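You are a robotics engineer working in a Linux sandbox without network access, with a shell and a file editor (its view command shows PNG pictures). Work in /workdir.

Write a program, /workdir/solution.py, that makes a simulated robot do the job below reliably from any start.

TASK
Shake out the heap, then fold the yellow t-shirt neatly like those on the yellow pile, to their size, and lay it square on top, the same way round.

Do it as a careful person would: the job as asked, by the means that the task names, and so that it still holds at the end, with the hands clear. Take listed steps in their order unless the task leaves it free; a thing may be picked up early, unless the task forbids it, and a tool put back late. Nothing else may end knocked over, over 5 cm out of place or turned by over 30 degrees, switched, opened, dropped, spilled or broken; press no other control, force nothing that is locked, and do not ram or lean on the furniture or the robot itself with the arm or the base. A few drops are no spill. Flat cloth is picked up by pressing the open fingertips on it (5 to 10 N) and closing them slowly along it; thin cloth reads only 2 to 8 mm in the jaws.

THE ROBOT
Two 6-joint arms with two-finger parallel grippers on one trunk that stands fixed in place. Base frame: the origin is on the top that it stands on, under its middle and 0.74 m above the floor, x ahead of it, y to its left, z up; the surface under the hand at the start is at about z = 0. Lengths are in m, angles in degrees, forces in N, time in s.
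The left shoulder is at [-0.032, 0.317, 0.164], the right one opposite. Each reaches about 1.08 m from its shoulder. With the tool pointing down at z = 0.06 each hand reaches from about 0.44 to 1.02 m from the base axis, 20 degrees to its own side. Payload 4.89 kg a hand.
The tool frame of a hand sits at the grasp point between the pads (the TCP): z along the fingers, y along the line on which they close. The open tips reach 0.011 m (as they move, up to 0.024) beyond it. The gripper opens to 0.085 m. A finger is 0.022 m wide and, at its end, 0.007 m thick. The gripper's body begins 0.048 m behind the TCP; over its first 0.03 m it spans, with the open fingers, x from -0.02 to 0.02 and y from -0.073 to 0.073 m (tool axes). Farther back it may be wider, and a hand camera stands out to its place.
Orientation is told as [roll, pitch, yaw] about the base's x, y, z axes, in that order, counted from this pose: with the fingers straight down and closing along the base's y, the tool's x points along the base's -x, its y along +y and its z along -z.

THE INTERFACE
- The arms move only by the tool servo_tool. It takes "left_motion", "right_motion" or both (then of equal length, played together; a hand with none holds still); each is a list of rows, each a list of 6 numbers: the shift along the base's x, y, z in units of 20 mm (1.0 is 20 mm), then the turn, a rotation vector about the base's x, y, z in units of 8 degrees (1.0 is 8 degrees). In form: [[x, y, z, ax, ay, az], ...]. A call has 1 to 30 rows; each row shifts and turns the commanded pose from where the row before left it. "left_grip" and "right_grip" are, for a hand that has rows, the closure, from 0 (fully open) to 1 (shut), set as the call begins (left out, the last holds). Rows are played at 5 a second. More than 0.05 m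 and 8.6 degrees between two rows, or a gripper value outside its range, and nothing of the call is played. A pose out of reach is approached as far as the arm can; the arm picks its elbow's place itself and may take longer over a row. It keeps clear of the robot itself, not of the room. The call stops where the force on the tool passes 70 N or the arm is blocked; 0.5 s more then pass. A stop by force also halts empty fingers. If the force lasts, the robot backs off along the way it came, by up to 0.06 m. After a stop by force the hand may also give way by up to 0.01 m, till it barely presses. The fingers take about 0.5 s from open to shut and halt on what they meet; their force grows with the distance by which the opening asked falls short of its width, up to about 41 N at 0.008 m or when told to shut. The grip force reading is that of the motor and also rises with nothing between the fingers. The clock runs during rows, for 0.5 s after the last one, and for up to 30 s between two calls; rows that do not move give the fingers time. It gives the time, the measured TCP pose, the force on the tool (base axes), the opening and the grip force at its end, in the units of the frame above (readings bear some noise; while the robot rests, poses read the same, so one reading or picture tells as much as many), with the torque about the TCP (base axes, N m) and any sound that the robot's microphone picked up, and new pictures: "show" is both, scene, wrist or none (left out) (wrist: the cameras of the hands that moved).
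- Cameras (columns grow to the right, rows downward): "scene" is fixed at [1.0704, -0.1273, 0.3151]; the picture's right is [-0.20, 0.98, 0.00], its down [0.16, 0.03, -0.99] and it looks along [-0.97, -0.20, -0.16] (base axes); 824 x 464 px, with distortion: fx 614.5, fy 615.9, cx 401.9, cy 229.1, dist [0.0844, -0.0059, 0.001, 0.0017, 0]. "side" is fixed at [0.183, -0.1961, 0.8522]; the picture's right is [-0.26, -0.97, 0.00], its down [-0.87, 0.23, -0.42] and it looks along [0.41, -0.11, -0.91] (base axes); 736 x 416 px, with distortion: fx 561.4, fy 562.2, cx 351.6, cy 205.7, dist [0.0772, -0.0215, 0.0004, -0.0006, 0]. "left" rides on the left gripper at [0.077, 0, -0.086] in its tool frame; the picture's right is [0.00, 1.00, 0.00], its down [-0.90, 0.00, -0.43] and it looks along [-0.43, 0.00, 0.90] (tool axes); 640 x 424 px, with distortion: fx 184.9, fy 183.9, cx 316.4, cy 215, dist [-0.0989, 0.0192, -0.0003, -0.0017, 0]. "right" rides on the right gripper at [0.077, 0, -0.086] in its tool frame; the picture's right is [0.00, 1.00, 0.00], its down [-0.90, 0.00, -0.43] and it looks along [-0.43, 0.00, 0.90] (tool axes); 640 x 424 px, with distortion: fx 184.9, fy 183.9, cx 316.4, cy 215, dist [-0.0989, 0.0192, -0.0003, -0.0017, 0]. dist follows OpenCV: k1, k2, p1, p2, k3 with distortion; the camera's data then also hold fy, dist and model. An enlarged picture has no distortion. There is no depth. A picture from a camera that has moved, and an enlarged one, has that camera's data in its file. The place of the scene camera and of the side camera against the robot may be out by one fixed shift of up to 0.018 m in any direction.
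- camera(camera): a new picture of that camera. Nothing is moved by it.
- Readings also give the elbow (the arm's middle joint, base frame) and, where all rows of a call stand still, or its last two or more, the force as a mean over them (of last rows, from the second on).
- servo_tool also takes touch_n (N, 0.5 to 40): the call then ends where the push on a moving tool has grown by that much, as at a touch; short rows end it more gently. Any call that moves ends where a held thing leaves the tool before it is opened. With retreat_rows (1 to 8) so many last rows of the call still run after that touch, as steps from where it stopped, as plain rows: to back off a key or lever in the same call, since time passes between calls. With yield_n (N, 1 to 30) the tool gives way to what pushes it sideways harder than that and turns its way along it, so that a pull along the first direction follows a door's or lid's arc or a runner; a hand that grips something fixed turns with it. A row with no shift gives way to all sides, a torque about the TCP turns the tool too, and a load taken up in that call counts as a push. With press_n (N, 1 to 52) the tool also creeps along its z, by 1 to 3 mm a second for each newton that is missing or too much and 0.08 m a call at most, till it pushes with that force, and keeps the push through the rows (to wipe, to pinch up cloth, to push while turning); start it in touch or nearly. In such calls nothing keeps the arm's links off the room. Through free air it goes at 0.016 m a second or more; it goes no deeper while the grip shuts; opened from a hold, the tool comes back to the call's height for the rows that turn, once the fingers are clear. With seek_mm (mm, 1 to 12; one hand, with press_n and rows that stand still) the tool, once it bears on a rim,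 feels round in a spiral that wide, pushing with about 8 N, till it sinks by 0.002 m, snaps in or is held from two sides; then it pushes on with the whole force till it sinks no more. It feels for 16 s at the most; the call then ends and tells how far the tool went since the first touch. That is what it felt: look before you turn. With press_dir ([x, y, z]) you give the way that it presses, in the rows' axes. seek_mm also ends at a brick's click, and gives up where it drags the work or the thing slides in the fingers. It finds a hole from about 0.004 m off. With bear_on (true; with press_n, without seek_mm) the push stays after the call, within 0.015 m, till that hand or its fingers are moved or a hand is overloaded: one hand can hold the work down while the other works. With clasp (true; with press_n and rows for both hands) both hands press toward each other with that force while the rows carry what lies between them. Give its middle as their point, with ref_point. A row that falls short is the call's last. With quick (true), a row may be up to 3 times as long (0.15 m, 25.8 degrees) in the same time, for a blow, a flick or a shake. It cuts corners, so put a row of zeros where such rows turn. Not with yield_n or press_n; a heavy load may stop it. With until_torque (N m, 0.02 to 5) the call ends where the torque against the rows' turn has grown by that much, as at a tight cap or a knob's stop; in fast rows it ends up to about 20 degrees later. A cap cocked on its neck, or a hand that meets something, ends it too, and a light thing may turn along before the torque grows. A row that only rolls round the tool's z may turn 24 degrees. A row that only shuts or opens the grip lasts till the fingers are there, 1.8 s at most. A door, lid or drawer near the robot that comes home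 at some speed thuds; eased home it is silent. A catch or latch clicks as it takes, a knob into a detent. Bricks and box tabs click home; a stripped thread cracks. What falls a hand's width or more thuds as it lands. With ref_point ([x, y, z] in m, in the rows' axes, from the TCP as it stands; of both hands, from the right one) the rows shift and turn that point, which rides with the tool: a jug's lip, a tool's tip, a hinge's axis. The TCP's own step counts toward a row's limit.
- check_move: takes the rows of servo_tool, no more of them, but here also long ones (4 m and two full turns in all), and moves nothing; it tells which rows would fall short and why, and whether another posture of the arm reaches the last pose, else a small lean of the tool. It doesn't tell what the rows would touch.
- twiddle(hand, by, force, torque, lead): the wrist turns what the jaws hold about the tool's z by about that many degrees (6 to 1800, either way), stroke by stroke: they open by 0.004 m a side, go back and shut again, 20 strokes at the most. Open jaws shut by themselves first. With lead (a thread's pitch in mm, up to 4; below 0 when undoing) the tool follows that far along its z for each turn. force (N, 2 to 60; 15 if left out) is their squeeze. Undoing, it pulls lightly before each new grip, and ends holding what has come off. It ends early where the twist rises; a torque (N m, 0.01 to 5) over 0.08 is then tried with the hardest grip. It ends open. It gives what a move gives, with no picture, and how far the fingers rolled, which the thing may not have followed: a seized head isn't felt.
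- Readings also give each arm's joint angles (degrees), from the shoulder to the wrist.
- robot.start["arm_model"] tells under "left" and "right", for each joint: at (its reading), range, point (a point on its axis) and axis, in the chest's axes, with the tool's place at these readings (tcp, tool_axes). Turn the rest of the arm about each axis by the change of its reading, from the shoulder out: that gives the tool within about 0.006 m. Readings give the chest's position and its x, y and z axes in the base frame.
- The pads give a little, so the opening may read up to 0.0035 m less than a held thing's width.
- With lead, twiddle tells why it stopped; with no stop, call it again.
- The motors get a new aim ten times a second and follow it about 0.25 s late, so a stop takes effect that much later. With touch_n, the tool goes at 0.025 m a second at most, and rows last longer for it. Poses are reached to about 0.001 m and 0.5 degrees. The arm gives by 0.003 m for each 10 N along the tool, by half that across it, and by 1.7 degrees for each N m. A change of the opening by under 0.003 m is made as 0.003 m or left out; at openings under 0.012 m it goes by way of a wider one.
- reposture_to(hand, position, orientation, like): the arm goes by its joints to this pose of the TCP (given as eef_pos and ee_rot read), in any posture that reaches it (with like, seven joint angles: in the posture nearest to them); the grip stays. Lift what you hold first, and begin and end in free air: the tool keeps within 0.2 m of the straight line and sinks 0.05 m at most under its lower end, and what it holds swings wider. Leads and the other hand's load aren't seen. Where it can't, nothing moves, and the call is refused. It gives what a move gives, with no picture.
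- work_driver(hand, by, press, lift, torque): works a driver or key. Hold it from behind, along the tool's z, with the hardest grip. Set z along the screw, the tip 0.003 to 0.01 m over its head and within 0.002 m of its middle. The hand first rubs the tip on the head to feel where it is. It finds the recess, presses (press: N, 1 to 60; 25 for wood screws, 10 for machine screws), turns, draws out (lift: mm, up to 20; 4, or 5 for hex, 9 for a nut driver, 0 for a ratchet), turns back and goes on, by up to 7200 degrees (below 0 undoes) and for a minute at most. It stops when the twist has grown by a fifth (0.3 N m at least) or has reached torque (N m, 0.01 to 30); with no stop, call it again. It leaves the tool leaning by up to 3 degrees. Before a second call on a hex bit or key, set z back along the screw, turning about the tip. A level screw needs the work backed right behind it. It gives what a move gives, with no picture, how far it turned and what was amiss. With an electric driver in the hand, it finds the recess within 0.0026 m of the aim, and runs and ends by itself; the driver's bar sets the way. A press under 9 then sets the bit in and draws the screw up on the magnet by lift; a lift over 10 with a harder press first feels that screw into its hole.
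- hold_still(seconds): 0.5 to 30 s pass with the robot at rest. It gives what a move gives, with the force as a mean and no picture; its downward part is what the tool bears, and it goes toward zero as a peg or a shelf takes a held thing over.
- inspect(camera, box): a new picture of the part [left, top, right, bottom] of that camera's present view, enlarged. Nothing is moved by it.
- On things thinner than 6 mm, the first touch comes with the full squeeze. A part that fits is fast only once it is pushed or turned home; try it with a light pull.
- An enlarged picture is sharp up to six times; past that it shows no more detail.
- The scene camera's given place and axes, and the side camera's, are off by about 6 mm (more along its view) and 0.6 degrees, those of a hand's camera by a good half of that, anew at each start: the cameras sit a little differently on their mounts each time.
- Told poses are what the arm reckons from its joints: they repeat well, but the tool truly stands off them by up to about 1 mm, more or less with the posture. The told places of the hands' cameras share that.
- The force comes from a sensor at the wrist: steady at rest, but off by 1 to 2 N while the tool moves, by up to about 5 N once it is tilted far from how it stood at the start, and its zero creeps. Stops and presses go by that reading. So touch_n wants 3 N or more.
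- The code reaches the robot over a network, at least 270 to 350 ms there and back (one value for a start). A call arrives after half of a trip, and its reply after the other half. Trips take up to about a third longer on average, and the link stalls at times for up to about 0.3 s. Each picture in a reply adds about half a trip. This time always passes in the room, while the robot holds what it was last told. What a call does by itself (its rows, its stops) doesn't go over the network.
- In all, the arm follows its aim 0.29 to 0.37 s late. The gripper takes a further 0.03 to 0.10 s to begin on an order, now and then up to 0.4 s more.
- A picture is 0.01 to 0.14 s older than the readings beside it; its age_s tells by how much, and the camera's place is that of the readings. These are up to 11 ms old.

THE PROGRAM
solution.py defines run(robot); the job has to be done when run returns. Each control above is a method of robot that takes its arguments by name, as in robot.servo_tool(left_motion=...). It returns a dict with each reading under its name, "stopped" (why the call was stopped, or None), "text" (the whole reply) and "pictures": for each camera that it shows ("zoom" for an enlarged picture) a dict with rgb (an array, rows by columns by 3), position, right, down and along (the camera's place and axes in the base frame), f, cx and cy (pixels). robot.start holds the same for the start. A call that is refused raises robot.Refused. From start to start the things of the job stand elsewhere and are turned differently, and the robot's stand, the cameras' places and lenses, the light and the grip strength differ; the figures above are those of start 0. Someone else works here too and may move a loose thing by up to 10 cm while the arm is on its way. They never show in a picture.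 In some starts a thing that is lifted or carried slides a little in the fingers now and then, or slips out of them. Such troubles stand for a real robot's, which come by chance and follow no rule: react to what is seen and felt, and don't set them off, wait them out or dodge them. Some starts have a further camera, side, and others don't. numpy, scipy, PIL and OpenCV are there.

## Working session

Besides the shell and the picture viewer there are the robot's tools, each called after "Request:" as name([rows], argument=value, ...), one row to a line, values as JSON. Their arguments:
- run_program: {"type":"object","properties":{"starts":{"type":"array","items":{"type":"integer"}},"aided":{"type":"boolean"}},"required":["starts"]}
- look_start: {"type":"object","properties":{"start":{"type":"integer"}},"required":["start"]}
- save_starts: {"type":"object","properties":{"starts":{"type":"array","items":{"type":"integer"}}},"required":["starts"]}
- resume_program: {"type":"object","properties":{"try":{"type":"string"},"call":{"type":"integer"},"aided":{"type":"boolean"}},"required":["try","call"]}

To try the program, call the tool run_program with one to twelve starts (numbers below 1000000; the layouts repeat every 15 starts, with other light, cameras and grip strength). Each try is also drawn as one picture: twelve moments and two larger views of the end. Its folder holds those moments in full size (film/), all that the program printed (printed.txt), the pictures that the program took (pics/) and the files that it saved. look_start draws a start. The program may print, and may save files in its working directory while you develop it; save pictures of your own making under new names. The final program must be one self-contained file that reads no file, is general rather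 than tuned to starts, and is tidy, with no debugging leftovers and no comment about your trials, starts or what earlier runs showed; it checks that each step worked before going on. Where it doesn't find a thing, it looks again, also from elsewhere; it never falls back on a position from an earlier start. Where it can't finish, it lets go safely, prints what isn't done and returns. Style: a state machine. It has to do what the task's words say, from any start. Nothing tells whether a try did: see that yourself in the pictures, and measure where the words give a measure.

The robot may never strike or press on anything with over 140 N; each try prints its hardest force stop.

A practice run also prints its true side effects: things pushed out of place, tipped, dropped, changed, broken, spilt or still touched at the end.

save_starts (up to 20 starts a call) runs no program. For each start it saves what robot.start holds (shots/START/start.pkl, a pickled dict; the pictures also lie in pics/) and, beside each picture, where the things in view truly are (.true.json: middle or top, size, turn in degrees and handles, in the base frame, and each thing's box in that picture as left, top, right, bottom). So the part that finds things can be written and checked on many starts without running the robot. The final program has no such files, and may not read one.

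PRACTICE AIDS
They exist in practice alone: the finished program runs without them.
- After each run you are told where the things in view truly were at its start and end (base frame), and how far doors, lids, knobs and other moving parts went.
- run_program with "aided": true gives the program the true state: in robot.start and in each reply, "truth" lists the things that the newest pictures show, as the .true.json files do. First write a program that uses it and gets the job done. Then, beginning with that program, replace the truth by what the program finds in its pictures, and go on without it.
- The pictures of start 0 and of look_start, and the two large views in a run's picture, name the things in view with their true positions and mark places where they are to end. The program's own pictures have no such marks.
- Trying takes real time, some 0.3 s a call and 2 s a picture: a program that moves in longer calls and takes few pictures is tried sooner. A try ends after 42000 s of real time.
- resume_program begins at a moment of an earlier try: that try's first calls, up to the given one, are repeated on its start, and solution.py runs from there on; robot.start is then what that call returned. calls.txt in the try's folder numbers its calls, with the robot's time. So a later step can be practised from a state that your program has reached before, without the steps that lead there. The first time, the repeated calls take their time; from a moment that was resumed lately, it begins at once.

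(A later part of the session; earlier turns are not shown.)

```bash
cd /workdir; cat prog/d_see.py
```

```text
# ---------------------------------------------------------------- seeing

FLOOR = -0.74


def project(picture, points):
    """Pixels of points in a picture; far outside for what lies behind the camera."""
    d = points - np.asarray(picture['position'])
    z = d @ np.asarray(picture['along'])
    seen = z > 1e-3
    x, y = (d @ np.asarray(picture[axis]) / np.maximum(z, 1e-3) for axis in ('right', 'down'))
    if picture.get('dist') is not None:
        k1, k2, p1, p2, k3 = picture['dist']
        r = x * x + y * y
        seen &= r < 9
        s = 1 + k1 * r + k2 * r ** 2 + k3 * r ** 3
        x, y = (x * s + 2 * p1 * x * y + p2 * (r + 2 * x * x),
                y * s + p1 * (r + 2 * y * y) + 2 * p2 * x * y)
    pixels = np.stack([picture['f'] * x + picture['cx'],
                       picture.get('fy', picture['f']) * y + picture['cy']], -1)
    return np.where(seen[..., None], pixels, -1e4).astype(np.float32)


class View:
    """A hand camera's picture, redrawn as a map of the level plane at height z."""

    def __init__(self, picture, middle, z, half=0.42, cell=0.002):
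        self.picture, self.z, self.cell = picture, z, cell
        self.corner = np.asarray(middle, float) + half
        n = int(2 * half / cell)
        self.xy = self.place(np.stack(np.meshgrid(np.arange(n), np.arange(n)), -1))
        pixels = project(picture, np.dstack([self.xy, np.full((n, n), z)]))
        rows, columns = picture['rgb'].shape[:2]
        rows = min(rows, picture['cy'] + 0.2 * picture['f'])  # the fingers begin there
        self.seen = ((pixels > 1) & (pixels < [columns - 2, rows - 2])).all(-1)
        rgb = cv2.remap(picture['rgb'], pixels, None, cv2.INTER_LINEAR)
        self.rgb = cv2.GaussianBlur(rgb, (0, 0), 0.6).astype(np.float32)
        bright = self.rgb[..., :2].max(-1)
        self.cloth = (bright - self.rgb[..., 2] > 0.48 * bright) & (bright > 30) & self.seen

    def place(self, pixel):
        return self.corner - np.asarray(pixel, float)[..., ::-1] * self.cell

    def pixel(self, xy):
        return ((self.corner - np.asarray(xy, float)) / self.cell)[..., ::-1]

    def read(self, layer, xy):
        column, row = np.moveaxis(self.pixel(xy), -1, 0)
        return ndimage.map_coordinates(layer, [row, column], order=1, mode='nearest')

    def hidden_by(self, pile):
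        """The part of the map that the pile covers."""
        eye, foot = np.asarray(self.picture['position']), pile.corners(0.008)
        top = eye[:2] + (foot - eye[:2]) * (eye[2] - self.z) / (eye[2] - pile.height)
        hull = cv2.convexHull(np.int32(self.pixel(np.r_[foot, top])))
        return cv2.fillPoly(np.zeros(self.seen.shape, np.uint8), [hull], 1) > 0

    def pieces(self, mask):
        mask = cv2.morphologyEx(mask.astype(np.uint8), cv2.MORPH_OPEN, np.ones((3, 3)))
        contours = cv2.findContours(mask, cv2.RETR_EXTERNAL, cv2.CHAIN_APPROX_NONE)[0]
        return [c for c in contours if cv2.contourArea(c) * self.cell ** 2 > 0.006]

    def cloth_near(self, xy, without=None):
        """The piece of cloth nearest to a point, leaving out a pile; None if there is none."""
        pieces = self.pieces(self.cloth & ~self.hidden_by(without) if without else self.cloth)
        point = tuple(self.pixel(xy).tolist())
        if not pieces:
            return None
        return Cloth(self, max(pieces, key=lambda c: cv2.pointPolygonTest(c, point, True)))


class Part:
    """A stretch of the shirt's outline, given by its right half, and the seam that runs along it."""

    def __init__(self, half, inward, seam=None):
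        corners = np.array([(-u, v) for u, v in half[::-1]] + half)
        points, normals = [], []
        for a, b in zip(corners, corners[1:]):
            count = round(norm(b - a) / 0.008)
            points += [a + (b - a) * (i + 0.5) / count for i in range(count)]
            normals += [perp(unit(b - a)) * inward] * count
        self.points, self.normals, self.seam = np.array(points), np.array(normals), seam


def arc(half_width, v, bow):
    u = np.linspace(-half_width, half_width, 30)
    return np.c_[u, v - bow * u * u]


LENGTH = 0.43       # of the flat shirt, from the collar's tips to the hem
PRINT_AREA = 0.0024  # of the green picture on its chest
COLLAR_LINE = [(0.025, 0.011), (0.053, 0), (0.06, 0.013)]
COLLAR = Part(COLLAR_LINE + [(0.08, 0.021)], 1, arc(0.05, 0.031, 4.2))
NECK = Part(COLLAR_LINE + [(0.138, 0.044)], 1, COLLAR.seam)
HEM = Part([(0.154, 0), (0.155, -0.06)], -1, arc(0.13, -0.018, 0))

Fit = namedtuple('Fit', 'misfit frame')


class Cloth:
    """One piece of cloth in a view."""

    def __init__(self, view, contour):
        self.view = view
        self.mask = cv2.drawContours(np.zeros(view.seen.shape, np.uint8), [contour], 0, 1, -1) > 0
        self.points = view.xy[self.mask]
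        self.outline = view.place(contour[:, 0])
        self.middle = self.points.mean(0)
        self.whole = bool(ndimage.binary_erosion(view.seen, iterations=2)[self.mask].all())
        inside, outside = (ndimage.distance_transform_edt(m) for m in (self.mask, ~self.mask))
        depth = np.where(self.mask, inside - 0.5, 0.5 - outside)
        self.depth = cv2.GaussianBlur(depth, (0, 0), 1) * view.cell
        hue = view.rgb[..., 1] / (view.rgb[..., 0] + 1)
        self.print = view.xy[(hue > 1.35 * np.median(hue[self.mask])) & (self.depth > 0.003)]
        self.print_shown = len(self.print) * view.cell ** 2 / PRINT_AREA
        shade = np.log(view.rgb[..., :2].sum(-1) + 10)
        self.seams = cv2.GaussianBlur(shade, (0, 0), 3) - cv2.GaussianBlur(shade, (0, 0), 0.7)

    def within(self, xy):
        """How far points lie within the outline."""
        return self.view.read(self.depth, xy)

    def inward(self, xy, reach=0.004):
        slope = np.stack([self.within(xy + d) - self.within(xy - d) for d in np.eye(2) * reach], -1)
        return slope / np.maximum(norm(slope, axis=-1, keepdims=True), 1e-9)

    def rim(self, start, d):
        """How far the cloth reaches from a point along d."""
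        t = np.arange(0, 0.5, 0.001)
        return t[self.within(start + t[:, None] * d) > 0].max(initial=0)

    def sides(self, frame, v):
        """How far the cloth reaches to either side of the frame's axis, by the sign of u."""
        return {s: self.rim(frame(0, v), s * frame.u) for s in (1, -1)}

    def reach(self, frame, side, first, last):
        """Where the outline reaches farthest to one side between two values of v: its v and u."""
        u, v = frame.of(self.outline).T
        k = np.argmax(np.where((first < v) & (v < last), side * u - 0.3 * abs(v - first - 0.05), -1))
        return v[k], side * u[k]

    def length(self, frame):
        """How far the cloth reaches along the frame's axis."""
        return np.mean([self.rim(frame(u, 0), frame.v) for u in (-0.04, 0, 0.04)])

    def midline(self, frame, first, last):
        """The frame, moved and turned to lie midway between the sides from one v to another."""
        v = np.linspace(first, last, 8)
        sides = [self.sides(frame, x) for x in v]
        slope, u = np.polyfit(v, [(s[1] - s[-1]) / 2 for s in sides], 1)
        return Frame(frame(u, 0), frame.v + slope * frame.u)

    def ends(self, bias):
        """Points of the outline that stick out most, one for each direction; bias favours one."""
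        spokes = self.outline - self.middle
        worth = norm(spokes, axis=1) + spokes @ bias
        while worth.max() > 0:
            point = self.outline[worth.argmax()]
            yield point
            worth[norm(self.outline - point, axis=1) < 0.08] = 0

    def tip(self, point):
        """Where to pinch a corner of the outline, and the way into the cloth from there."""
        d = unit(self.points[norm(self.points - point, axis=1) < 0.035].mean(0) - point)
        return point + 0.016 * d, d

    def seam(self, frame, line):
        """How clearly a seam shows along a line."""
        return max(self.view.read(self.seams, frame(line[:, 0], line[:, 1] + shift)).mean()
                   for shift in np.linspace(-0.008, 0.008, 9))

    def settle(self, part, frame):
        """Slides a part of the outline from a frame onto the cloth's rim."""
        origin, axes = frame.o, np.array([frame.u, frame.v])
        for _ in range(12):
            xy = part.points @ axes + origin
            middle, error, slope = xy.mean(0), self.within(xy), self.inward(xy)
            weight = 1 / np.sqrt(1 + (error / 0.005) ** 2)
            rates = np.c_[slope, (perp((xy - middle).T).T * slope).sum(1)] * weight[:, None]
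            move = np.linalg.solve(rates.T @ rates + np.diag([1e-2, 1e-2, 1e-4]),
                                   -rates.T @ (error * weight))
            turn = spin(math.degrees(move[2]))[:2, :2].T
            origin, axes = (origin - middle) @ turn + middle + move[:2], axes @ turn
        xy = part.points @ axes + origin
        askew = 1 - (self.inward(xy) * (part.normals @ axes)).sum(1)
        misfit = np.minimum(abs(self.within(xy)), 0.02).mean() + 0.01 * askew.mean()
        return Fit(misfit, Frame(origin, axes[1]))

    def find(self, part):
        """The place along the whole rim where a part of the outline and its seam fit best."""
        rim = self.outline[::3]
        normal = self.inward(rim, 0.012)
        fits = []
        for k in np.array([1, 3, 5]) * len(part.points) // 6:
            angle = np.arctan2(normal[:, 1], normal[:, 0]) - math.radians(heading(part.normals[k]))
            axes = Rotation.from_rotvec(np.outer(-angle, UP)).as_matrix()[:, :2, :2]
            origin = rim - part.points[k] @ axes
            xy, inward = part.points @ axes + origin[:, None], part.normals @ axes
            error = sum(np.minimum(abs(self.within(xy + d * inward) - d), 0.02).mean(1)
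                        for d in (0.008, -0.008))
            fits += [self.settle(part, Frame(origin[i], axes[i, 1])) for i in np.argsort(error)[:3]]
        fits = [Fit(misfit + 0.004 * np.clip(1 - self.seam(frame, part.seam) / 0.025, 0, 1), frame)
                for misfit, frame in fits]
        return min(fits, key=lambda fit: fit.misfit)

    def collar_near(self, frame):
        """The frame, moved to where the collar has got to; None if it doesn't show there."""
        fit = min((self.settle(COLLAR, Frame(frame(u, v), frame.v))
                   for u in (-0.03, -0.015, 0, 0.015, 0.03) for v in (0, 0.02)),
                  key=lambda fit: fit.misfit)
        log('   collar', fit.misfit, frame.of(fit.frame.o), swing(frame.v, fit.frame.v))
        if fit.misfit < 0.004 and abs(swing(frame.v, fit.frame.v)) < 20:
            return Frame(fit.frame.o, frame.v)
        return None

    def box(self):
        """The smallest rectangle round the cloth: its middle, long direction, length and width."""
        middle, size, angle = cv2.minAreaRect(self.outline.astype(np.float32))
        return np.array(middle), way(angle + 90 * (size[1] > size[0])), max(size), min(size)

    def squareness(self):
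        _, _, length, width = self.box()
        return len(self.points) * self.view.cell ** 2 / (length * width)


def overview(pictures, z):
    return [View(picture, (0.2, 0), z, 1.2, 0.008) for picture in pictures]


def table_outline(pictures):
    """The table's four edges, all taken for walls; the table is told by its tint."""
    tints = []
    for view in overview(pictures, 0):
        red, green, blue = np.moveaxis(view.rgb, -1, 0)
        total = red + green + blue + 1
        plain = view.seen & (total > 120) & (blue > 0.7 * np.maximum(red, green))
        tint = np.where(plain, (2 * green - red - blue) / total, np.nan)
        tints.append(tint - np.nanmedian(tint[norm(view.xy - (0.3, 0), axis=-1) < 0.22]))
    known = np.isfinite(tints).any(0)
    xy = view.xy[known]
    vote = np.clip(np.nanmedian(np.array(tints)[:, known], 0) / 0.017 + 1, -1, 1)
    marks = np.arange(-1.6, 1.6, 0.004)

    def rectangle(angle):
        normals = np.array([way(angle + 90 * k) for k in range(4)])
        far, limits = xy @ normals.T, normals @ (0.3, 0) + 0.15
        for k in list(range(4)) * 3:
            band = np.delete(far < limits, k, 1).all(1)
            sums = np.histogram(far[band, k], marks, weights=vote[band])[0].cumsum()
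            limits[k] = marks[1 + sums.argmax()]
        return sums.max(), angle, normals, limits

    best = max(map(rectangle, range(0, 90, 3)), key=lambda found: found[0])
    best = max(map(rectangle, best[1] + np.linspace(-2, 2, 9)), key=lambda found: found[0])
    return [Edge(normal, limit, True) for normal, limit in zip(*best[2:])]


def floor_behind(pictures, edge, edges):
    """Whether two pictures show the same pattern on the floor, running along behind an edge."""
    patterns, bands = [], []
    for picture in pictures:
        view, eye = View(picture, (0.3, 0), FLOOR, 2.4, 0.015), np.asarray(picture['position'])
        slopes = np.gradient(cv2.GaussianBlur(np.log(view.rgb.sum(-1) + 30), (0, 0), 1.5))
        patterns.append(np.clip(np.dstack(slopes) @ perp(edge.normal), -0.01, 0.01))
        xy = eye[:2] + (view.xy - eye[:2]) * eye[2] / (eye[2] - FLOOR)
        bands.append(ndimage.binary_erosion(view.seen, iterations=5)
                     & (sum(edge.beyond(xy) > 0 for edge in edges) == 1)
                     & (0.04 < edge.beyond(xy)) & (edge.beyond(xy) < 0.45))
    for i, j in itertools.combinations(range(len(pictures)), 2):
        both = bands[i] & bands[j]
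        log('   floor', heading(edge.normal), i, j, both.sum() > 300 and np.corrcoef(patterns[i][both], patterns[j][both])[0, 1])
        if both.sum() > 300 and np.corrcoef(patterns[i][both], patterns[j][both])[0, 1] > 0.22:
            return True
    return False


def open_edges(pictures, edges, poses, cloths):
    """The edges; one is no wall if the robot is over it, or cloth is near and the floor shows."""
    robot = np.concatenate([MAST[0]] + [posture(hand, p[None], axes[None])[1][0]
                                        for hand, (p, axes) in poses.items()])

    def free(edge):
        return edge.beyond(robot[:, :2]).max() > 0 or (
            any(edge.beyond(cloth.middle) > -0.25 for cloth in cloths)
            and floor_behind(pictures, edge, edges))

    return [edge._replace(wall=not free(edge)) for edge in edges]


def find_cloths(pictures, edges):
    """The pieces of cloth on the table, the squarest first."""
    views = overview(pictures, 0.03)
    votes = sum(view.cloth * 1.0 - 0.4 * view.seen for view in views)
    mask = (votes > 0) & np.all([edge.beyond(views[0].xy) < 0.05 for edge in edges], 0)
    return sorted((Cloth(views[0], piece) for piece in views[0].pieces(mask)),
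                  key=lambda cloth: -cloth.squareness())


def locate_print(sights, near):
    """The height of the chest print near a point and the offsets of the hands' cameras that make
    the rays to it meet, or None."""
    rows, sums = [0.05 * np.eye(7)[3:]], [np.zeros(4)]
    for hand, picture in sights:
        cloth = View(picture, near, 0.04, 0.2).cloth_near(near)
        if cloth and 0.7 < cloth.print_shown < 1.4:
            ray = unit(at(cloth.print.mean(0), cloth.view.z) - picture['position'])
            across = np.eye(3) - np.outer(ray, ray)
            slack = -np.array([picture['right'], picture['down']]).T
            rows.append(across @ np.hstack([np.eye(3)] + [slack * (hand == other) for other in HANDS]))
            sums.append(across @ picture['position'])
    rows, sums = np.concatenate(rows), np.concatenate(sums)
    found = np.linalg.lstsq(rows, sums, rcond=None)[0]
    log('print', found, len(sums), abs(rows @ found - sums).max())
    if len(sums) < 13 or abs(rows @ found - sums).max() > 0.004:
        return None
    return found[2], dict(zip(HANDS, found[3:].reshape(2, 2)))


def read_pile(cloth):
    """The top shirt of a pile, or None if the cloth is not a folded shirt with its print up."""
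    if not cloth or not cloth.whole or cloth.squareness() < 0.85 or cloth.print_shown < 0.6:
        return None
    middle, down, length, width = cloth.box()
    down = down * np.sign((cloth.print.mean(0) - middle) @ down)
    frame = Frame(middle - down * length / 2, down)
    return Pile(frame, width, length, cloth.view.z, frame.of(cloth.print.mean(0))[1])


def is_bare(cloth, pile):
    """Whether the pile looks as it did before the shirt was laid on it."""
    now = read_pile(cloth)
    return bool(now) and max(abs(now.width - pile.width), abs(now.length - pile.length),
                             abs(now.print_at - pile.print_at)) < 0.005


def lies_flat(cloth, frame, hem, neck):
    """Whether hem and shoulders both show, squarely and at the shirt's full length."""
    u, v = neck.frame.of(hem.frame.o)
    width = min(sum(cloth.sides(frame, x).values()) for x in (0.25, 0.32, 0.39))
    log('see', hem.misfit, neck.misfit, u, v, width, cloth.print_shown, heading(hem.frame.v), heading(neck.frame.v))
    return (max(hem.misfit, neck.misfit) < 0.004 and abs(u) < 0.03
            and v > LENGTH - 0.008 and width > 0.285)


def side_marks(cloth, frame, side, width, folded):
    """Where sleeve and hem of one side still have to be folded in: v, u and the u of the fold.

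    The first fold draws the hem along; the second makes up for it and so sets the width.
    """
    sleeve, out = cloth.reach(frame, side, 0.06, 0.2)
    marks = []
    for v, inset, loss, drawn in (
            (sleeve + 0.012 * (out > 0.21), 0.014, 0.011 if out > 0.2 else 0.005, 0),
            (cloth.length(frame) - 0.02, 0.012, 0.008, 0.012)):
        sides = cloth.sides(frame, v)
        wide = {s: sides[s] - width / 2 > (0.03 + drawn if s in folded else 0.02) for s in sides}
        if wide[side]:
            lacking = width / 2 + 0.006 - sides[-side]
            more = drawn if wide[-side] else np.clip(lacking, -0.011 - drawn, 0.01)
            marks.append((v, sides[side] - inset, width / 2 + more + loss))
    return marks


def is_packet(cloth, frame, pile):
    """Whether the shirt is folded square, to the size of those on the pile."""
    length = cloth.length(frame)
    widths = [sum(cloth.sides(frame, v).values()) for v in np.linspace(0.05, length - 0.03, 5)]
    log('   packet', length, np.array(widths), cloth.squareness())
    return (0.003 < length - pile.length < 0.045 and cloth.squareness() > 0.86
            and max(abs(width - pile.width) for width in widths) < 0.03)


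def left_behind(pictures, frame):
    """Whether cloth still lies where the shoulders were lifted from."""
    v = np.linspace(0.03, 0.055, 5)
    for side, picture in itertools.product((1, -1), pictures):
        view = View(picture, frame.o, 0.004, 0.15)
        patch = np.concatenate([frame(side * u, v) for u in (0.045, 0.06, 0.075)])
        log('   left behind', side, view.read(view.cloth * 1.0, patch).mean(), view.read(view.seen * 1.0, patch).mean())
        if view.read(view.cloth * 1.0, patch).mean() > 0.6:
            return True
    return False


def sticks_out(cloth, pile):
    """Whether cloth reaches well past the pile, be it down on the table or up on top."""
    eye, half = cloth.view.picture['position'], np.array([pile.width, pile.length]) / 2
    places = [eye[:2] + (cloth.outline - eye[:2]) * (eye[2] - z) / (eye[2] - cloth.view.z)
              for z in (0, pile.top + 0.04)]
    past = np.min([abs(pile.frame.of(xy) - [0, half[1]]) - half for xy in places], 0)
    log('   sticks out', pile.frame.of(eye[:2]), past.max(0))
    return past.max() > 0.022


def is_creased(cloth, pile):
    """Whether deep shadows show that the collar stands up, or that the fold ends short on the pile."""
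    view, print_at = cloth.view, pile.frame.of(cloth.print.mean(0))[1]
    shade = view.rgb[..., :2].sum(-1)
    u, v = pile.frame.of(view.xy[cloth.mask & (shade < 0.72 * ndimage.grey_closing(shade, size=9))]).T
    collar, fold = (np.sum((abs(u) < 0.07) & (first < v) & (v < last)) * view.cell ** 2
                    for first, last in ((0.015, 0.08), (print_at + 0.055, pile.length - 0.018)))
    log('   creased', collar * 1e6, fold * 1e6)
    return collar > 0.00033 or fold > 0.00015


def tops_pile(cloth, pile):
    """Whether a shirt lies smooth and square on the pile, print up and collar the same way."""
    if not cloth or cloth.print_shown < 0.6 or is_creased(cloth, pile):
        return False
    uv = pile.frame.of(cloth.outline)
    edges = np.r_[uv.min(0), uv.max(0)] - [-pile.width / 2, 0, pile.width / 2, pile.length]
    u, v = pile.frame.of(cloth.print.mean(0))
    log('   check', edges, u, v, pile.print_at, cloth.squareness(), cloth.print_shown)
    larger = edges[2:] - edges[:2]
    return (abs(edges).max() < 0.018 and -0.015 < larger.min() and larger.max() < 0.027
            and abs(u) < 0.018 and -0.028 < v - pile.print_at < 0.013 and cloth.squareness() > 0.87)
```

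```bash
cd /workdir; ls runs/031_start375 runs/031_start375/pics | head -150; cat runs/031_start375/printed.txt; ls keep/375 | wc -l
```

```text
runs/031_start375:
calls.txt
film
film.png
pics
printed.txt
solution.py

runs/031_start375/pics:
000_left.json
000_left.png
000_right.json
000_right.png
000_scene.json
000_scene.png
000_side.json
000_side.png
002_left.json
002_left.png
002_right.json
002_right.png
003_left.json
003_left.png
003_right.json
003_right.png
006_zoom.json
006_zoom.png
009_zoom.json
009_zoom.png
011_zoom.json
011_zoom.png
014_zoom.json
014_zoom.png
016_zoom.json
016_zoom.png
019_zoom.json
019_zoom.png
021_zoom.json
021_zoom.png
024_zoom.json
024_zoom.png
026_zoom.json
026_zoom.png
029_zoom.json
029_zoom.png
040_zoom.json
040_zoom.png
054_zoom.json
054_zoom.png
057_zoom.json
057_zoom.png
059_zoom.json
059_zoom.png
070_zoom.json
070_zoom.png
081_zoom.json
081_zoom.png
092_zoom.json
092_zoom.png
106_zoom.json
106_zoom.png
118_zoom.json
118_zoom.png
120_zoom.json
120_zoom.png
122_zoom.json
122_zoom.png
132_zoom.json
132_zoom.png
142_zoom.json
142_zoom.png
152_zoom.json
152_zoom.png
165_zoom.json
165_zoom.png
172_zoom.json
172_zoom.png
178_zoom.json
178_zoom.png
185_zoom.json
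185_zoom.png
188_zoom.json
188_zoom.png
191_left.json
191_left.png
191_right.json
191_right.png
198_zoom.json
198_zoom.png
200_zoom.json
200_zoom.png
213_zoom.json
213_zoom.png
224_zoom.json
224_zoom.png
227_zoom.json
227_zoom.png
229_zoom.json
229_zoom.png
237_zoom.json
237_zoom.png
247_zoom.json
247_zoom.png
257_zoom.json
257_zoom.png
264_zoom.json
264_zoom.png
275_zoom.json
275_zoom.png
286_zoom.json
286_zoom.png
FLATTEN: the left arm fell short
FLATTEN: the cloth is not in the fingers
FOLD_SIDES: no place to look from
FOLD_SIDES: no place to look from
FOLD_SIDES: no place to look from
SHAKE: no place to look from
SHAKE: no place to look from
SHAKE: no place to look from
SHAKE: no place to look from
SHAKE: no place to look from
SHAKE: no place to look from
SHAKE: no place to look from
Not done: the shirt is not folded neatly on the pile (stuck at SHAKE).
102
```

```bash
cd /workdir; tail -120 runs/031_start375/calls.txt | cut -c1-220; cat tools/m13.py; cat tools/m14.py
```

```text
229 731.6 s servo_tool
230 732.7 s servo_tool
231 734.6 s servo_tool
232 738.9 s servo_tool
233 739.2 s inspect
234 743.7 s servo_tool
235 745.2 s servo_tool
236 751.1 s servo_tool
237 755.0 s servo_tool
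238 756.7 s servo_tool
239 758.6 s servo_tool
240 764.7 s servo_tool
241 766.8 s servo_tool
242 770.4 s servo_tool
243 770.7 s inspect
244 777.2 s servo_tool
245 783.1 s servo_tool
246 786.9 s servo_tool
247 789.0 s servo_tool
248 790.8 s servo_tool
249 791.9 s servo_tool
250 793.2 s servo_tool
251 794.3 s servo_tool
252 795.5 s servo_tool
253 796.6 s servo_tool
254 797.7 s servo_tool
255 798.8 s servo_tool
256 800.1 s servo_tool
257 801.4 s servo_tool
258 802.6 s servo_tool
259 803.7 s servo_tool
260 804.8 s servo_tool
261 805.9 s servo_tool
262 807.0 s servo_tool
263 808.1 s servo_tool
264 809.3 s servo_tool
265 810.4 s servo_tool
266 811.6 s servo_tool
267 812.8 s servo_tool
268 813.9 s servo_tool
269 815.0 s servo_tool
270 816.1 s servo_tool
271 817.2 s servo_tool
272 818.4 s servo_tool
273 819.5 s servo_tool
274 820.6 s servo_tool
275 821.7 s servo_tool
276 822.9 s servo_tool
277 824.1 s servo_tool
278 825.9 s servo_tool
279 827.0 s servo_tool
280 828.1 s servo_tool
281 829.3 s servo_tool
282 830.5 s servo_tool
283 831.6 s servo_tool
284 832.7 s servo_tool
285 833.8 s servo_tool
286 834.9 s servo_tool
287 836.1 s servo_tool
288 837.3 s servo_tool
289 838.5 s servo_tool
290 839.6 s servo_tool
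291 840.8 s servo_tool
292 841.9 s servo_tool
293 843.0 s servo_tool
294 844.1 s servo_tool
295 845.3 s servo_tool
296 846.4 s servo_tool
297 847.6 s servo_tool
298 848.8 s servo_tool
299 850.0 s servo_tool
300 851.2 s servo_tool
301 852.3 s servo_tool
302 853.5 s servo_tool
303 854.6 s servo_tool
304 855.8 s servo_tool
305 856.9 s servo_tool
306 858.0 s servo_tool
307 859.2 s servo_tool
308 860.4 s servo_tool
309 861.6 s servo_tool
310 862.8 s servo_tool
311 863.9 s servo_tool
312 865.1 s servo_tool
313 866.2 s servo_tool
314 867.3 s servo_tool
315 868.5 s servo_tool
316 869.6 s servo_tool
317 870.8 s servo_tool
318 872.0 s servo_tool
319 873.2 s servo_tool
320 874.3 s servo_tool
321 875.5 s servo_tool
322 876.7 s servo_tool
323 877.8 s servo_tool
324 879.0 s servo_tool
325 880.1 s servo_tool
326 881.2 s servo_tool
327 882.4 s servo_tool
328 883.6 s servo_tool
329 884.7 s servo_tool
330 885.9 s servo_tool
331 887.1 s servo_tool
332 888.2 s servo_tool
333 889.3 s servo_tool
334 890.5 s servo_tool
335 891.6 s servo_tool
336 892.8 s servo_tool
337 894.0 s servo_tool
338 895.2 s servo_tool
339 896.3 s servo_tool
340 897.5 s servo_tool
341 898.7 s servo_tool
342 899.8 s servo_tool
343 901.0 s servo_tool
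344 902.1 s servo_tool
345 903.3 s servo_tool
346 904.4 s servo_tool
347 905.5 s servo_tool
348 906.6 s servo_tool
# usage: m13.py out run... : the three last enlarged pictures, rectified to the true pile
import sys,glob,os;sys.path.insert(0,'tools'); sys.path.insert(0,'/tmp')
from geo import *
os.chdir('/tmp'); import sol as S; os.chdir('/workdir')
P={0:(.188,.1,132),1:(.154,-.226,-109),2:(.12,-.236,-96),3:(.135,-.177,-88),4:(.158,-.193,-91),5:(.121,-.191,-97),6:(.145,-.188,-76),7:(.024,-.176,-103),8:(.138,-.187,-87),9:(.131,-.193,-93),10:(.152,-.183,-97),11:(.143,-.185,-84),12:(.125,-.189,-92),13:(.146,-.188,-106),14:(.137,-.176,-91)}
def true_pile(s):
    x,y,a=P[s%15]; v=-S.way(a+90); return S.Pile(S.Frame(np.array([x,y])-v*0.1145,v),0.189,0.229,0.034,0.15)
res=0.0008
def upright(p,pile,z):
    u,v=np.meshgrid(np.arange(0.13,-0.13,-res),np.arange(-0.035,0.265,res)); xy=pile.frame(u,v)
    im=cv2.remap(p['rgb'],S.project(p,np.dstack([xy,0*u+z])),None,cv2.INTER_LINEAR)
    q=lambda u,v:(int((0.13-u)/res),int((v+0.035)/res))
    cv2.rectangle(im,q(.0945,0),q(-.0945,.229),(0,0,255),1)
    return im
if __name__=='__main__':
    ims=[]; ks=[int(k) for k in os.environ.get('K','-3').split()]
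    for d in sys.argv[2:]:
        s=int(d.split('start')[1]); pile=true_pile(s); fs=sorted(glob.glob(f'runs/{d}/pics/*_zoom.png'))
        for k in ks:
            p=loadpic(fs[k]); im=upright(p,pile,0.054)
            c=S.View(p,pile.middle,0.054,0.3).cloth_near(pile.middle); uv=pile.frame.of(c.outline)
            if k==-3: print(s,'past true pile edges, cm (side, collar, side, fold)',(np.r_[-uv.min(0)-[.0945,0],uv.max(0)-[.0945,.229]]*100).round(1),'size',(np.ptp(uv,axis=0)*100).round(1),'fill',round(c.squareness(),2))
            cv2.putText(im,str(s),(2,12),0,.5,(255,0,0)); ims.append(im)
    n=int(os.environ.get('N',4))
    while len(ims)%n: ims.append(0*ims[0])
    Image.fromarray(np.vstack([np.hstack(ims[i:i+n]) for i in range(0,len(ims),n)])).save(sys.argv[1])
# usage: m14.py out run first : contact sheet of the enlarged pictures with the robot's time
import sys,glob,re
from PIL import Image, ImageDraw
d=sys.argv[2]; first=int(sys.argv[3])
t=[l.split() for l in open(f'runs/{d}/calls.txt') if 'inspect' in l]
fs=sorted(glob.glob(f'runs/{d}/pics/*_zoom.png')); assert len(fs)==len(t),(len(fs),len(t))
items=list(zip(range(len(fs)),fs,t))[first:]
W,H,n=250,166,6
sheet=Image.new('RGB',(W*n,H*((len(items)+n-1)//n)))
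for k,(i,f,c) in enumerate(items):
    im=Image.open(f).convert('RGB'); w,h=im.size; im=im.crop((w*.14,h*.14,w*.86,h*.86)).resize((W,H),Image.LANCZOS)
    ImageDraw.Draw(im).text((2,2),f'{i} #{c[0]} {c[1]}s',fill=(255,0,0)); sheet.paste(im,(W*(k%n),H*(k//n)))
sheet.save(sys.argv[1])
```

```bash
cd /workdir; cat /tmp/r7.py; cat tools/dry.py; cat prog/z_exp.py; cat prog/z_dev.py; cat tools/build.py; cat tools/geo.py | head -40; nproc; free -g
```

```text
import sys,re,glob,time; ARGS=sys.argv[1:]; sys.argv=['x']
exec(open('/tmp/k11.py').read().split("\nif __name__")[0])
def room_from(d):
    L=open(f'runs/{d}/log.txt').read(); r=Room()
    r.edges=[Edge(way(a),x,w) for a,x,w in eval(re.search(r'^edges (.*)',L,re.M)[1])]
    m=re.search(r'^pile (\[.*?\]) (.*)',L,re.M); h,w,l,z=map(float,m[2].split()); v=way(h)
    r.pile=Pile(Frame(np.array(eval(m[1]))-v*l/2,v),w,l,z,0.145); return r
if __name__=='__main__':
  for d in ARGS:
    t=time.time(); print('\n',d,end=''); r=room_from(d)
    if r.pile.height>0.036 or r.pile.height<0.032: r.pile=r.pile._replace(height=0.034)
    try: s=choose_site(r); p=None; print('\n  ->',s.o.round(3),round(heading(s.v)),f'{time.time()-t:.1f}s stroke',p and (p.hands,round(p.cost,3)))
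    except Trouble as e: print(e,f'{time.time()-t:.1f}s')
# kinematic stand-in for the robot: checks row limits and plans
import numpy as np,os,sys,time
from scipy.spatial.transform import Rotation as Rot
class Dry:
    def __init__(s,l,r,truths):
        s.p={'left':np.array(l,float),'right':np.array(r,float)}; s.R={h:np.eye(3) for h in s.p}; s.w=dict.fromkeys(s.p,0.085); s.t=0; s.truths=truths; s.i=0; s.start=s.o()
    def o(s,stop=None):
        o={'clock':round(s.t,1),'stopped':stop,'text':'','truth':s.truths[min(s.i,len(s.truths)-1)],'pictures':{'zoom':None}}
        for h in s.p:
            o[h+'_eef_pos']=s.p[h].tolist(); o[h+'_ee_rot']=Rot.from_matrix(s.R[h]).as_euler('xyz',degrees=True).tolist(); o[h+'_force']=[0,0,6 if s.p[h][2]<0.04 else 0]; o[h+'_grip_width']=max(s.w[h],0.003)
        return o
    def servo_tool(s,**k):
        for h in s.p:
            rr=k.get(h+'_motion') or []; assert len(rr)<=30; n=0
            if h+'_grip' in k: s.w[h]=0.085*(1-k[h+'_grip'])
            for r in rr[:3] if 'touch_n' in k else rr:
                r=np.array(r); m=3 if k.get('quick') else 1
                assert np.linalg.norm(r[:3])*0.02<=0.05*m and np.linalg.norm(r[3:])*8<=8.6*m,r
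                s.p[h]=s.p[h]+r[:3]*0.02; s.R[h]=Rot.from_rotvec(r[3:]*8,degrees=True).as_matrix()@s.R[h]
        s.t+=1.1+0.2*max(len(k.get(h+'_motion') or []) for h in s.p)
        return s.o('touch' if 'touch_n' in k else None)
    def inspect(s,**k): s.i+=1; s.t+=.45; return s.o()
def tee(k): return [{'name':'yellow t-shirt','own_corners':[list(p)+[0] for p in k[:4]],'neck':list(k[4])+[0]}]


def run(robot):
    import pickle
    job = Job(Spy(robot))
    job.visits[State.SURVEY] = 1
    job.survey()
    arms, room = job.arms, job.room
    log('offsets', arms.offsets)
    for hand in HANDS:
        for yaw in (0, 45):
            lo = room.lookouts(arms.aim, room.pile.middle, 0.54, 0.13, [hand], [yaw])
            if lo:
                p = read_pile(View(arms.look_from(lo[0]), room.pile.middle, room.pile.height, 0.3).cloth_near(room.pile.middle))
                log('again', hand, yaw, p and (p.middle.round(4), round(p.width, 4), round(p.length, 4), round(heading(p.frame.v), 1)))
    plan = plan_stack(room, job.site, 0.238, {1: 0.09, -1: 0.09}, 10)
    log('stack', plan.cost, room.margin(plan.path))
    path = [w for w in plan.path if w['leg'] != 'pinch' and w['leg'] != 'raise']
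    arms.travel(poses_of(path[0]), dict.fromkeys(HANDS, 0))
    rng = np.random.default_rng(1)
    data = []
    try:
        for w in path[1:]:
            arms.go([w])
            log('   at', w['leg'], room.margin([w]))
            if w['leg'] in ('lay', 'leave'):
                for i in range(14):
                    hand = HANDS[i % 2]
                    row = np.r_[rng.uniform(-0.04, 0.04, 2), rng.uniform(0, 0.03), rng.uniform(-25, 25, 2), rng.uniform(-8, 8)] / 30
                    o = robot.check_move(**{hand + '_motion': [(row / ROW).tolist()] * 30})
                    data.append((dict(arms.aim), hand, row, o['text']))
        log('keys', list(o))
    except Trouble as e:
        log('!! TROUBLE', repr(e))
    pickle.dump(data, open('cal.pkl', 'wb'))
    job.stand_clear()


LOG = open('log.txt', 'w')
CALLS = [0]


def log(*a):
    print(*[np.round(x, 4).tolist() if isinstance(x, (np.ndarray, np.floating, float)) else x for x in a], file=LOG, flush=True)


def log_call(L):
    CALLS[0] += 1
    if L is None:
        return log(f'#{CALLS[0]} inspect')
    f = lambda h: f"{h[0]}={np.round(L[h+'_eef_pos'],3).tolist()} {np.round(L[h+'_ee_rot']).astype(int).tolist()} w={L[h+'_grip_width']} F={np.round(L[h+'_force']).astype(int).tolist()}"
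    log(f"#{CALLS[0]} t={L['clock']} {(L.get('stopped') or '')[:90]} {f('left')} {f('right')}".replace(', ', ','))
    if 'reach' in L['text'] or 'short' in L['text']:
        log('   TEXT', [l for l in L['text'].splitlines() if 'reach' in l or 'short' in l])
    if L['clock'] > LIMIT:
        raise TimeUp


class TimeUp(BaseException):
    pass


class Spy:
    def __init__(self, robot):
        self.robot = robot

    def __getattr__(self, name):
        return getattr(self.robot, name)

    def inspect(self, **k):
        return self.told(self.robot.inspect(**k))

    def servo_tool(self, **k):
        return self.told(self.robot.servo_tool(**k))

    def told(self, o):
        for t in o.get('truth') or []:
            if 'shirt' in t['name'] and (t['name'].startswith('yellow') or t['centre'][2] > 0.02):
                log('   TRUTH', str({k: v for k, v in t.items() if k not in ('box', 'boxes')}).replace(', ', ',')[:600])
        return o


def run(robot):
    try:
        Job(Spy(robot)).run()
    except TimeUp:
        print('time cap')


LIMIT = 560
import sys,re
dev='dev' in sys.argv
parts=[open(f'/workdir/prog/{n}.py').read().rstrip('\n') for n in ('a_geo','b_room','c_arms','d_see','e_plans','f_job') if __import__('os').path.exists(f'/workdir/prog/{n}.py')]
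s='\n\n\n'.join(parts)+'\n'
if dev: s+=open('/workdir/prog/z_dev.py').read()+(open('/workdir/prog/z_exp.py').read() if 'exp' in sys.argv else '')
else: s=''.join(l for l in s.splitlines(True) if not re.match(r'\s*log(_call)?\(',l))
open(sys.argv[sys.argv.index('-o')+1] if '-o' in sys.argv else '/workdir/solution.py','w').write(s)
import numpy as np,cv2,pickle,json
from PIL import Image
def project(p,P):
    P=np.asarray(P,float); d=P-np.asarray(p['position'])
    z=d@np.asarray(p['along']); zz=np.where(z>1e-3,z,1e-3)
    x=d@np.asarray(p['right'])/zz; y=d@np.asarray(p['down'])/zz
    ok=z>1e-3
    r2=x*x+y*y
    if 'dist' in p and p['dist'] is not None:
        k1,k2,p1,p2,k3=p['dist']
        ok&=r2<9
        s=1+k1*r2+k2*r2*r2+k3*r2**3
        x,y=x*s+2*p1*x*y+p2*(r2+2*x*x),y*s+p1*(r2+2*y*y)+2*p2*x*y
    u=p['f']*x+p['cx']; v=p.get('fy',p['f'])*y+p['cy']
    return np.stack([np.where(ok,u,-1e4),np.where(ok,v,-1e4)],-1)
def ortho(p,x0=-0.3,x1=1.0,y0=-1.0,y1=0.8,res=0.002,z=0):
    # image up = +x, image left = +y
    xs=np.arange(x1,x0,-res); ys=np.arange(y1,y0,-res)
    X,Y=np.meshgrid(xs,ys,indexing='ij')
    uv=project(p,np.stack([X,Y,np.full_like(X,z)],-1)).astype(np.float32)
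    return cv2.remap(p['rgb'],uv[...,0],uv[...,1],cv2.INTER_LINEAR)
def grid(im,x0=-0.3,x1=1.0,y0=-1.0,y1=0.8,res=0.002,step=0.1):
    im=im.copy()
    for x in np.arange(np.ceil(x0/step)*step,x1+1e-6,step):
        r=int(round((x1-x)/res)); ov=im.copy(); cv2.line(ov,(0,r),(im.shape[1],r),(0,255,255),1); im=cv2.addWeighted(ov,.3,im,.7,0); cv2.putText(im,f'{x:.1f}',(0,r),0,.4,(255,0,0))
    for y in np.arange(np.ceil(y0/step)*step,y1+1e-6,step):
        c=int(round((y1-y)/res)); ov=im.copy(); cv2.line(ov,(c,0),(c,im.shape[0]),(0,255,255),1); im=cv2.addWeighted(ov,.3,im,.7,0); cv2.putText(im,f'{y:.1f}',(c,12),0,.4,(255,0,0))
    return im
def loadpic(path):
    p=json.load(open(path[:-4]+'.json')); p['rgb']=np.array(Image.open(path).convert('RGB')); return p
2
               total        used        free      shared  buff/cache   available
Mem:               3           0           3           0           0           3
Swap:              0           0           0
```

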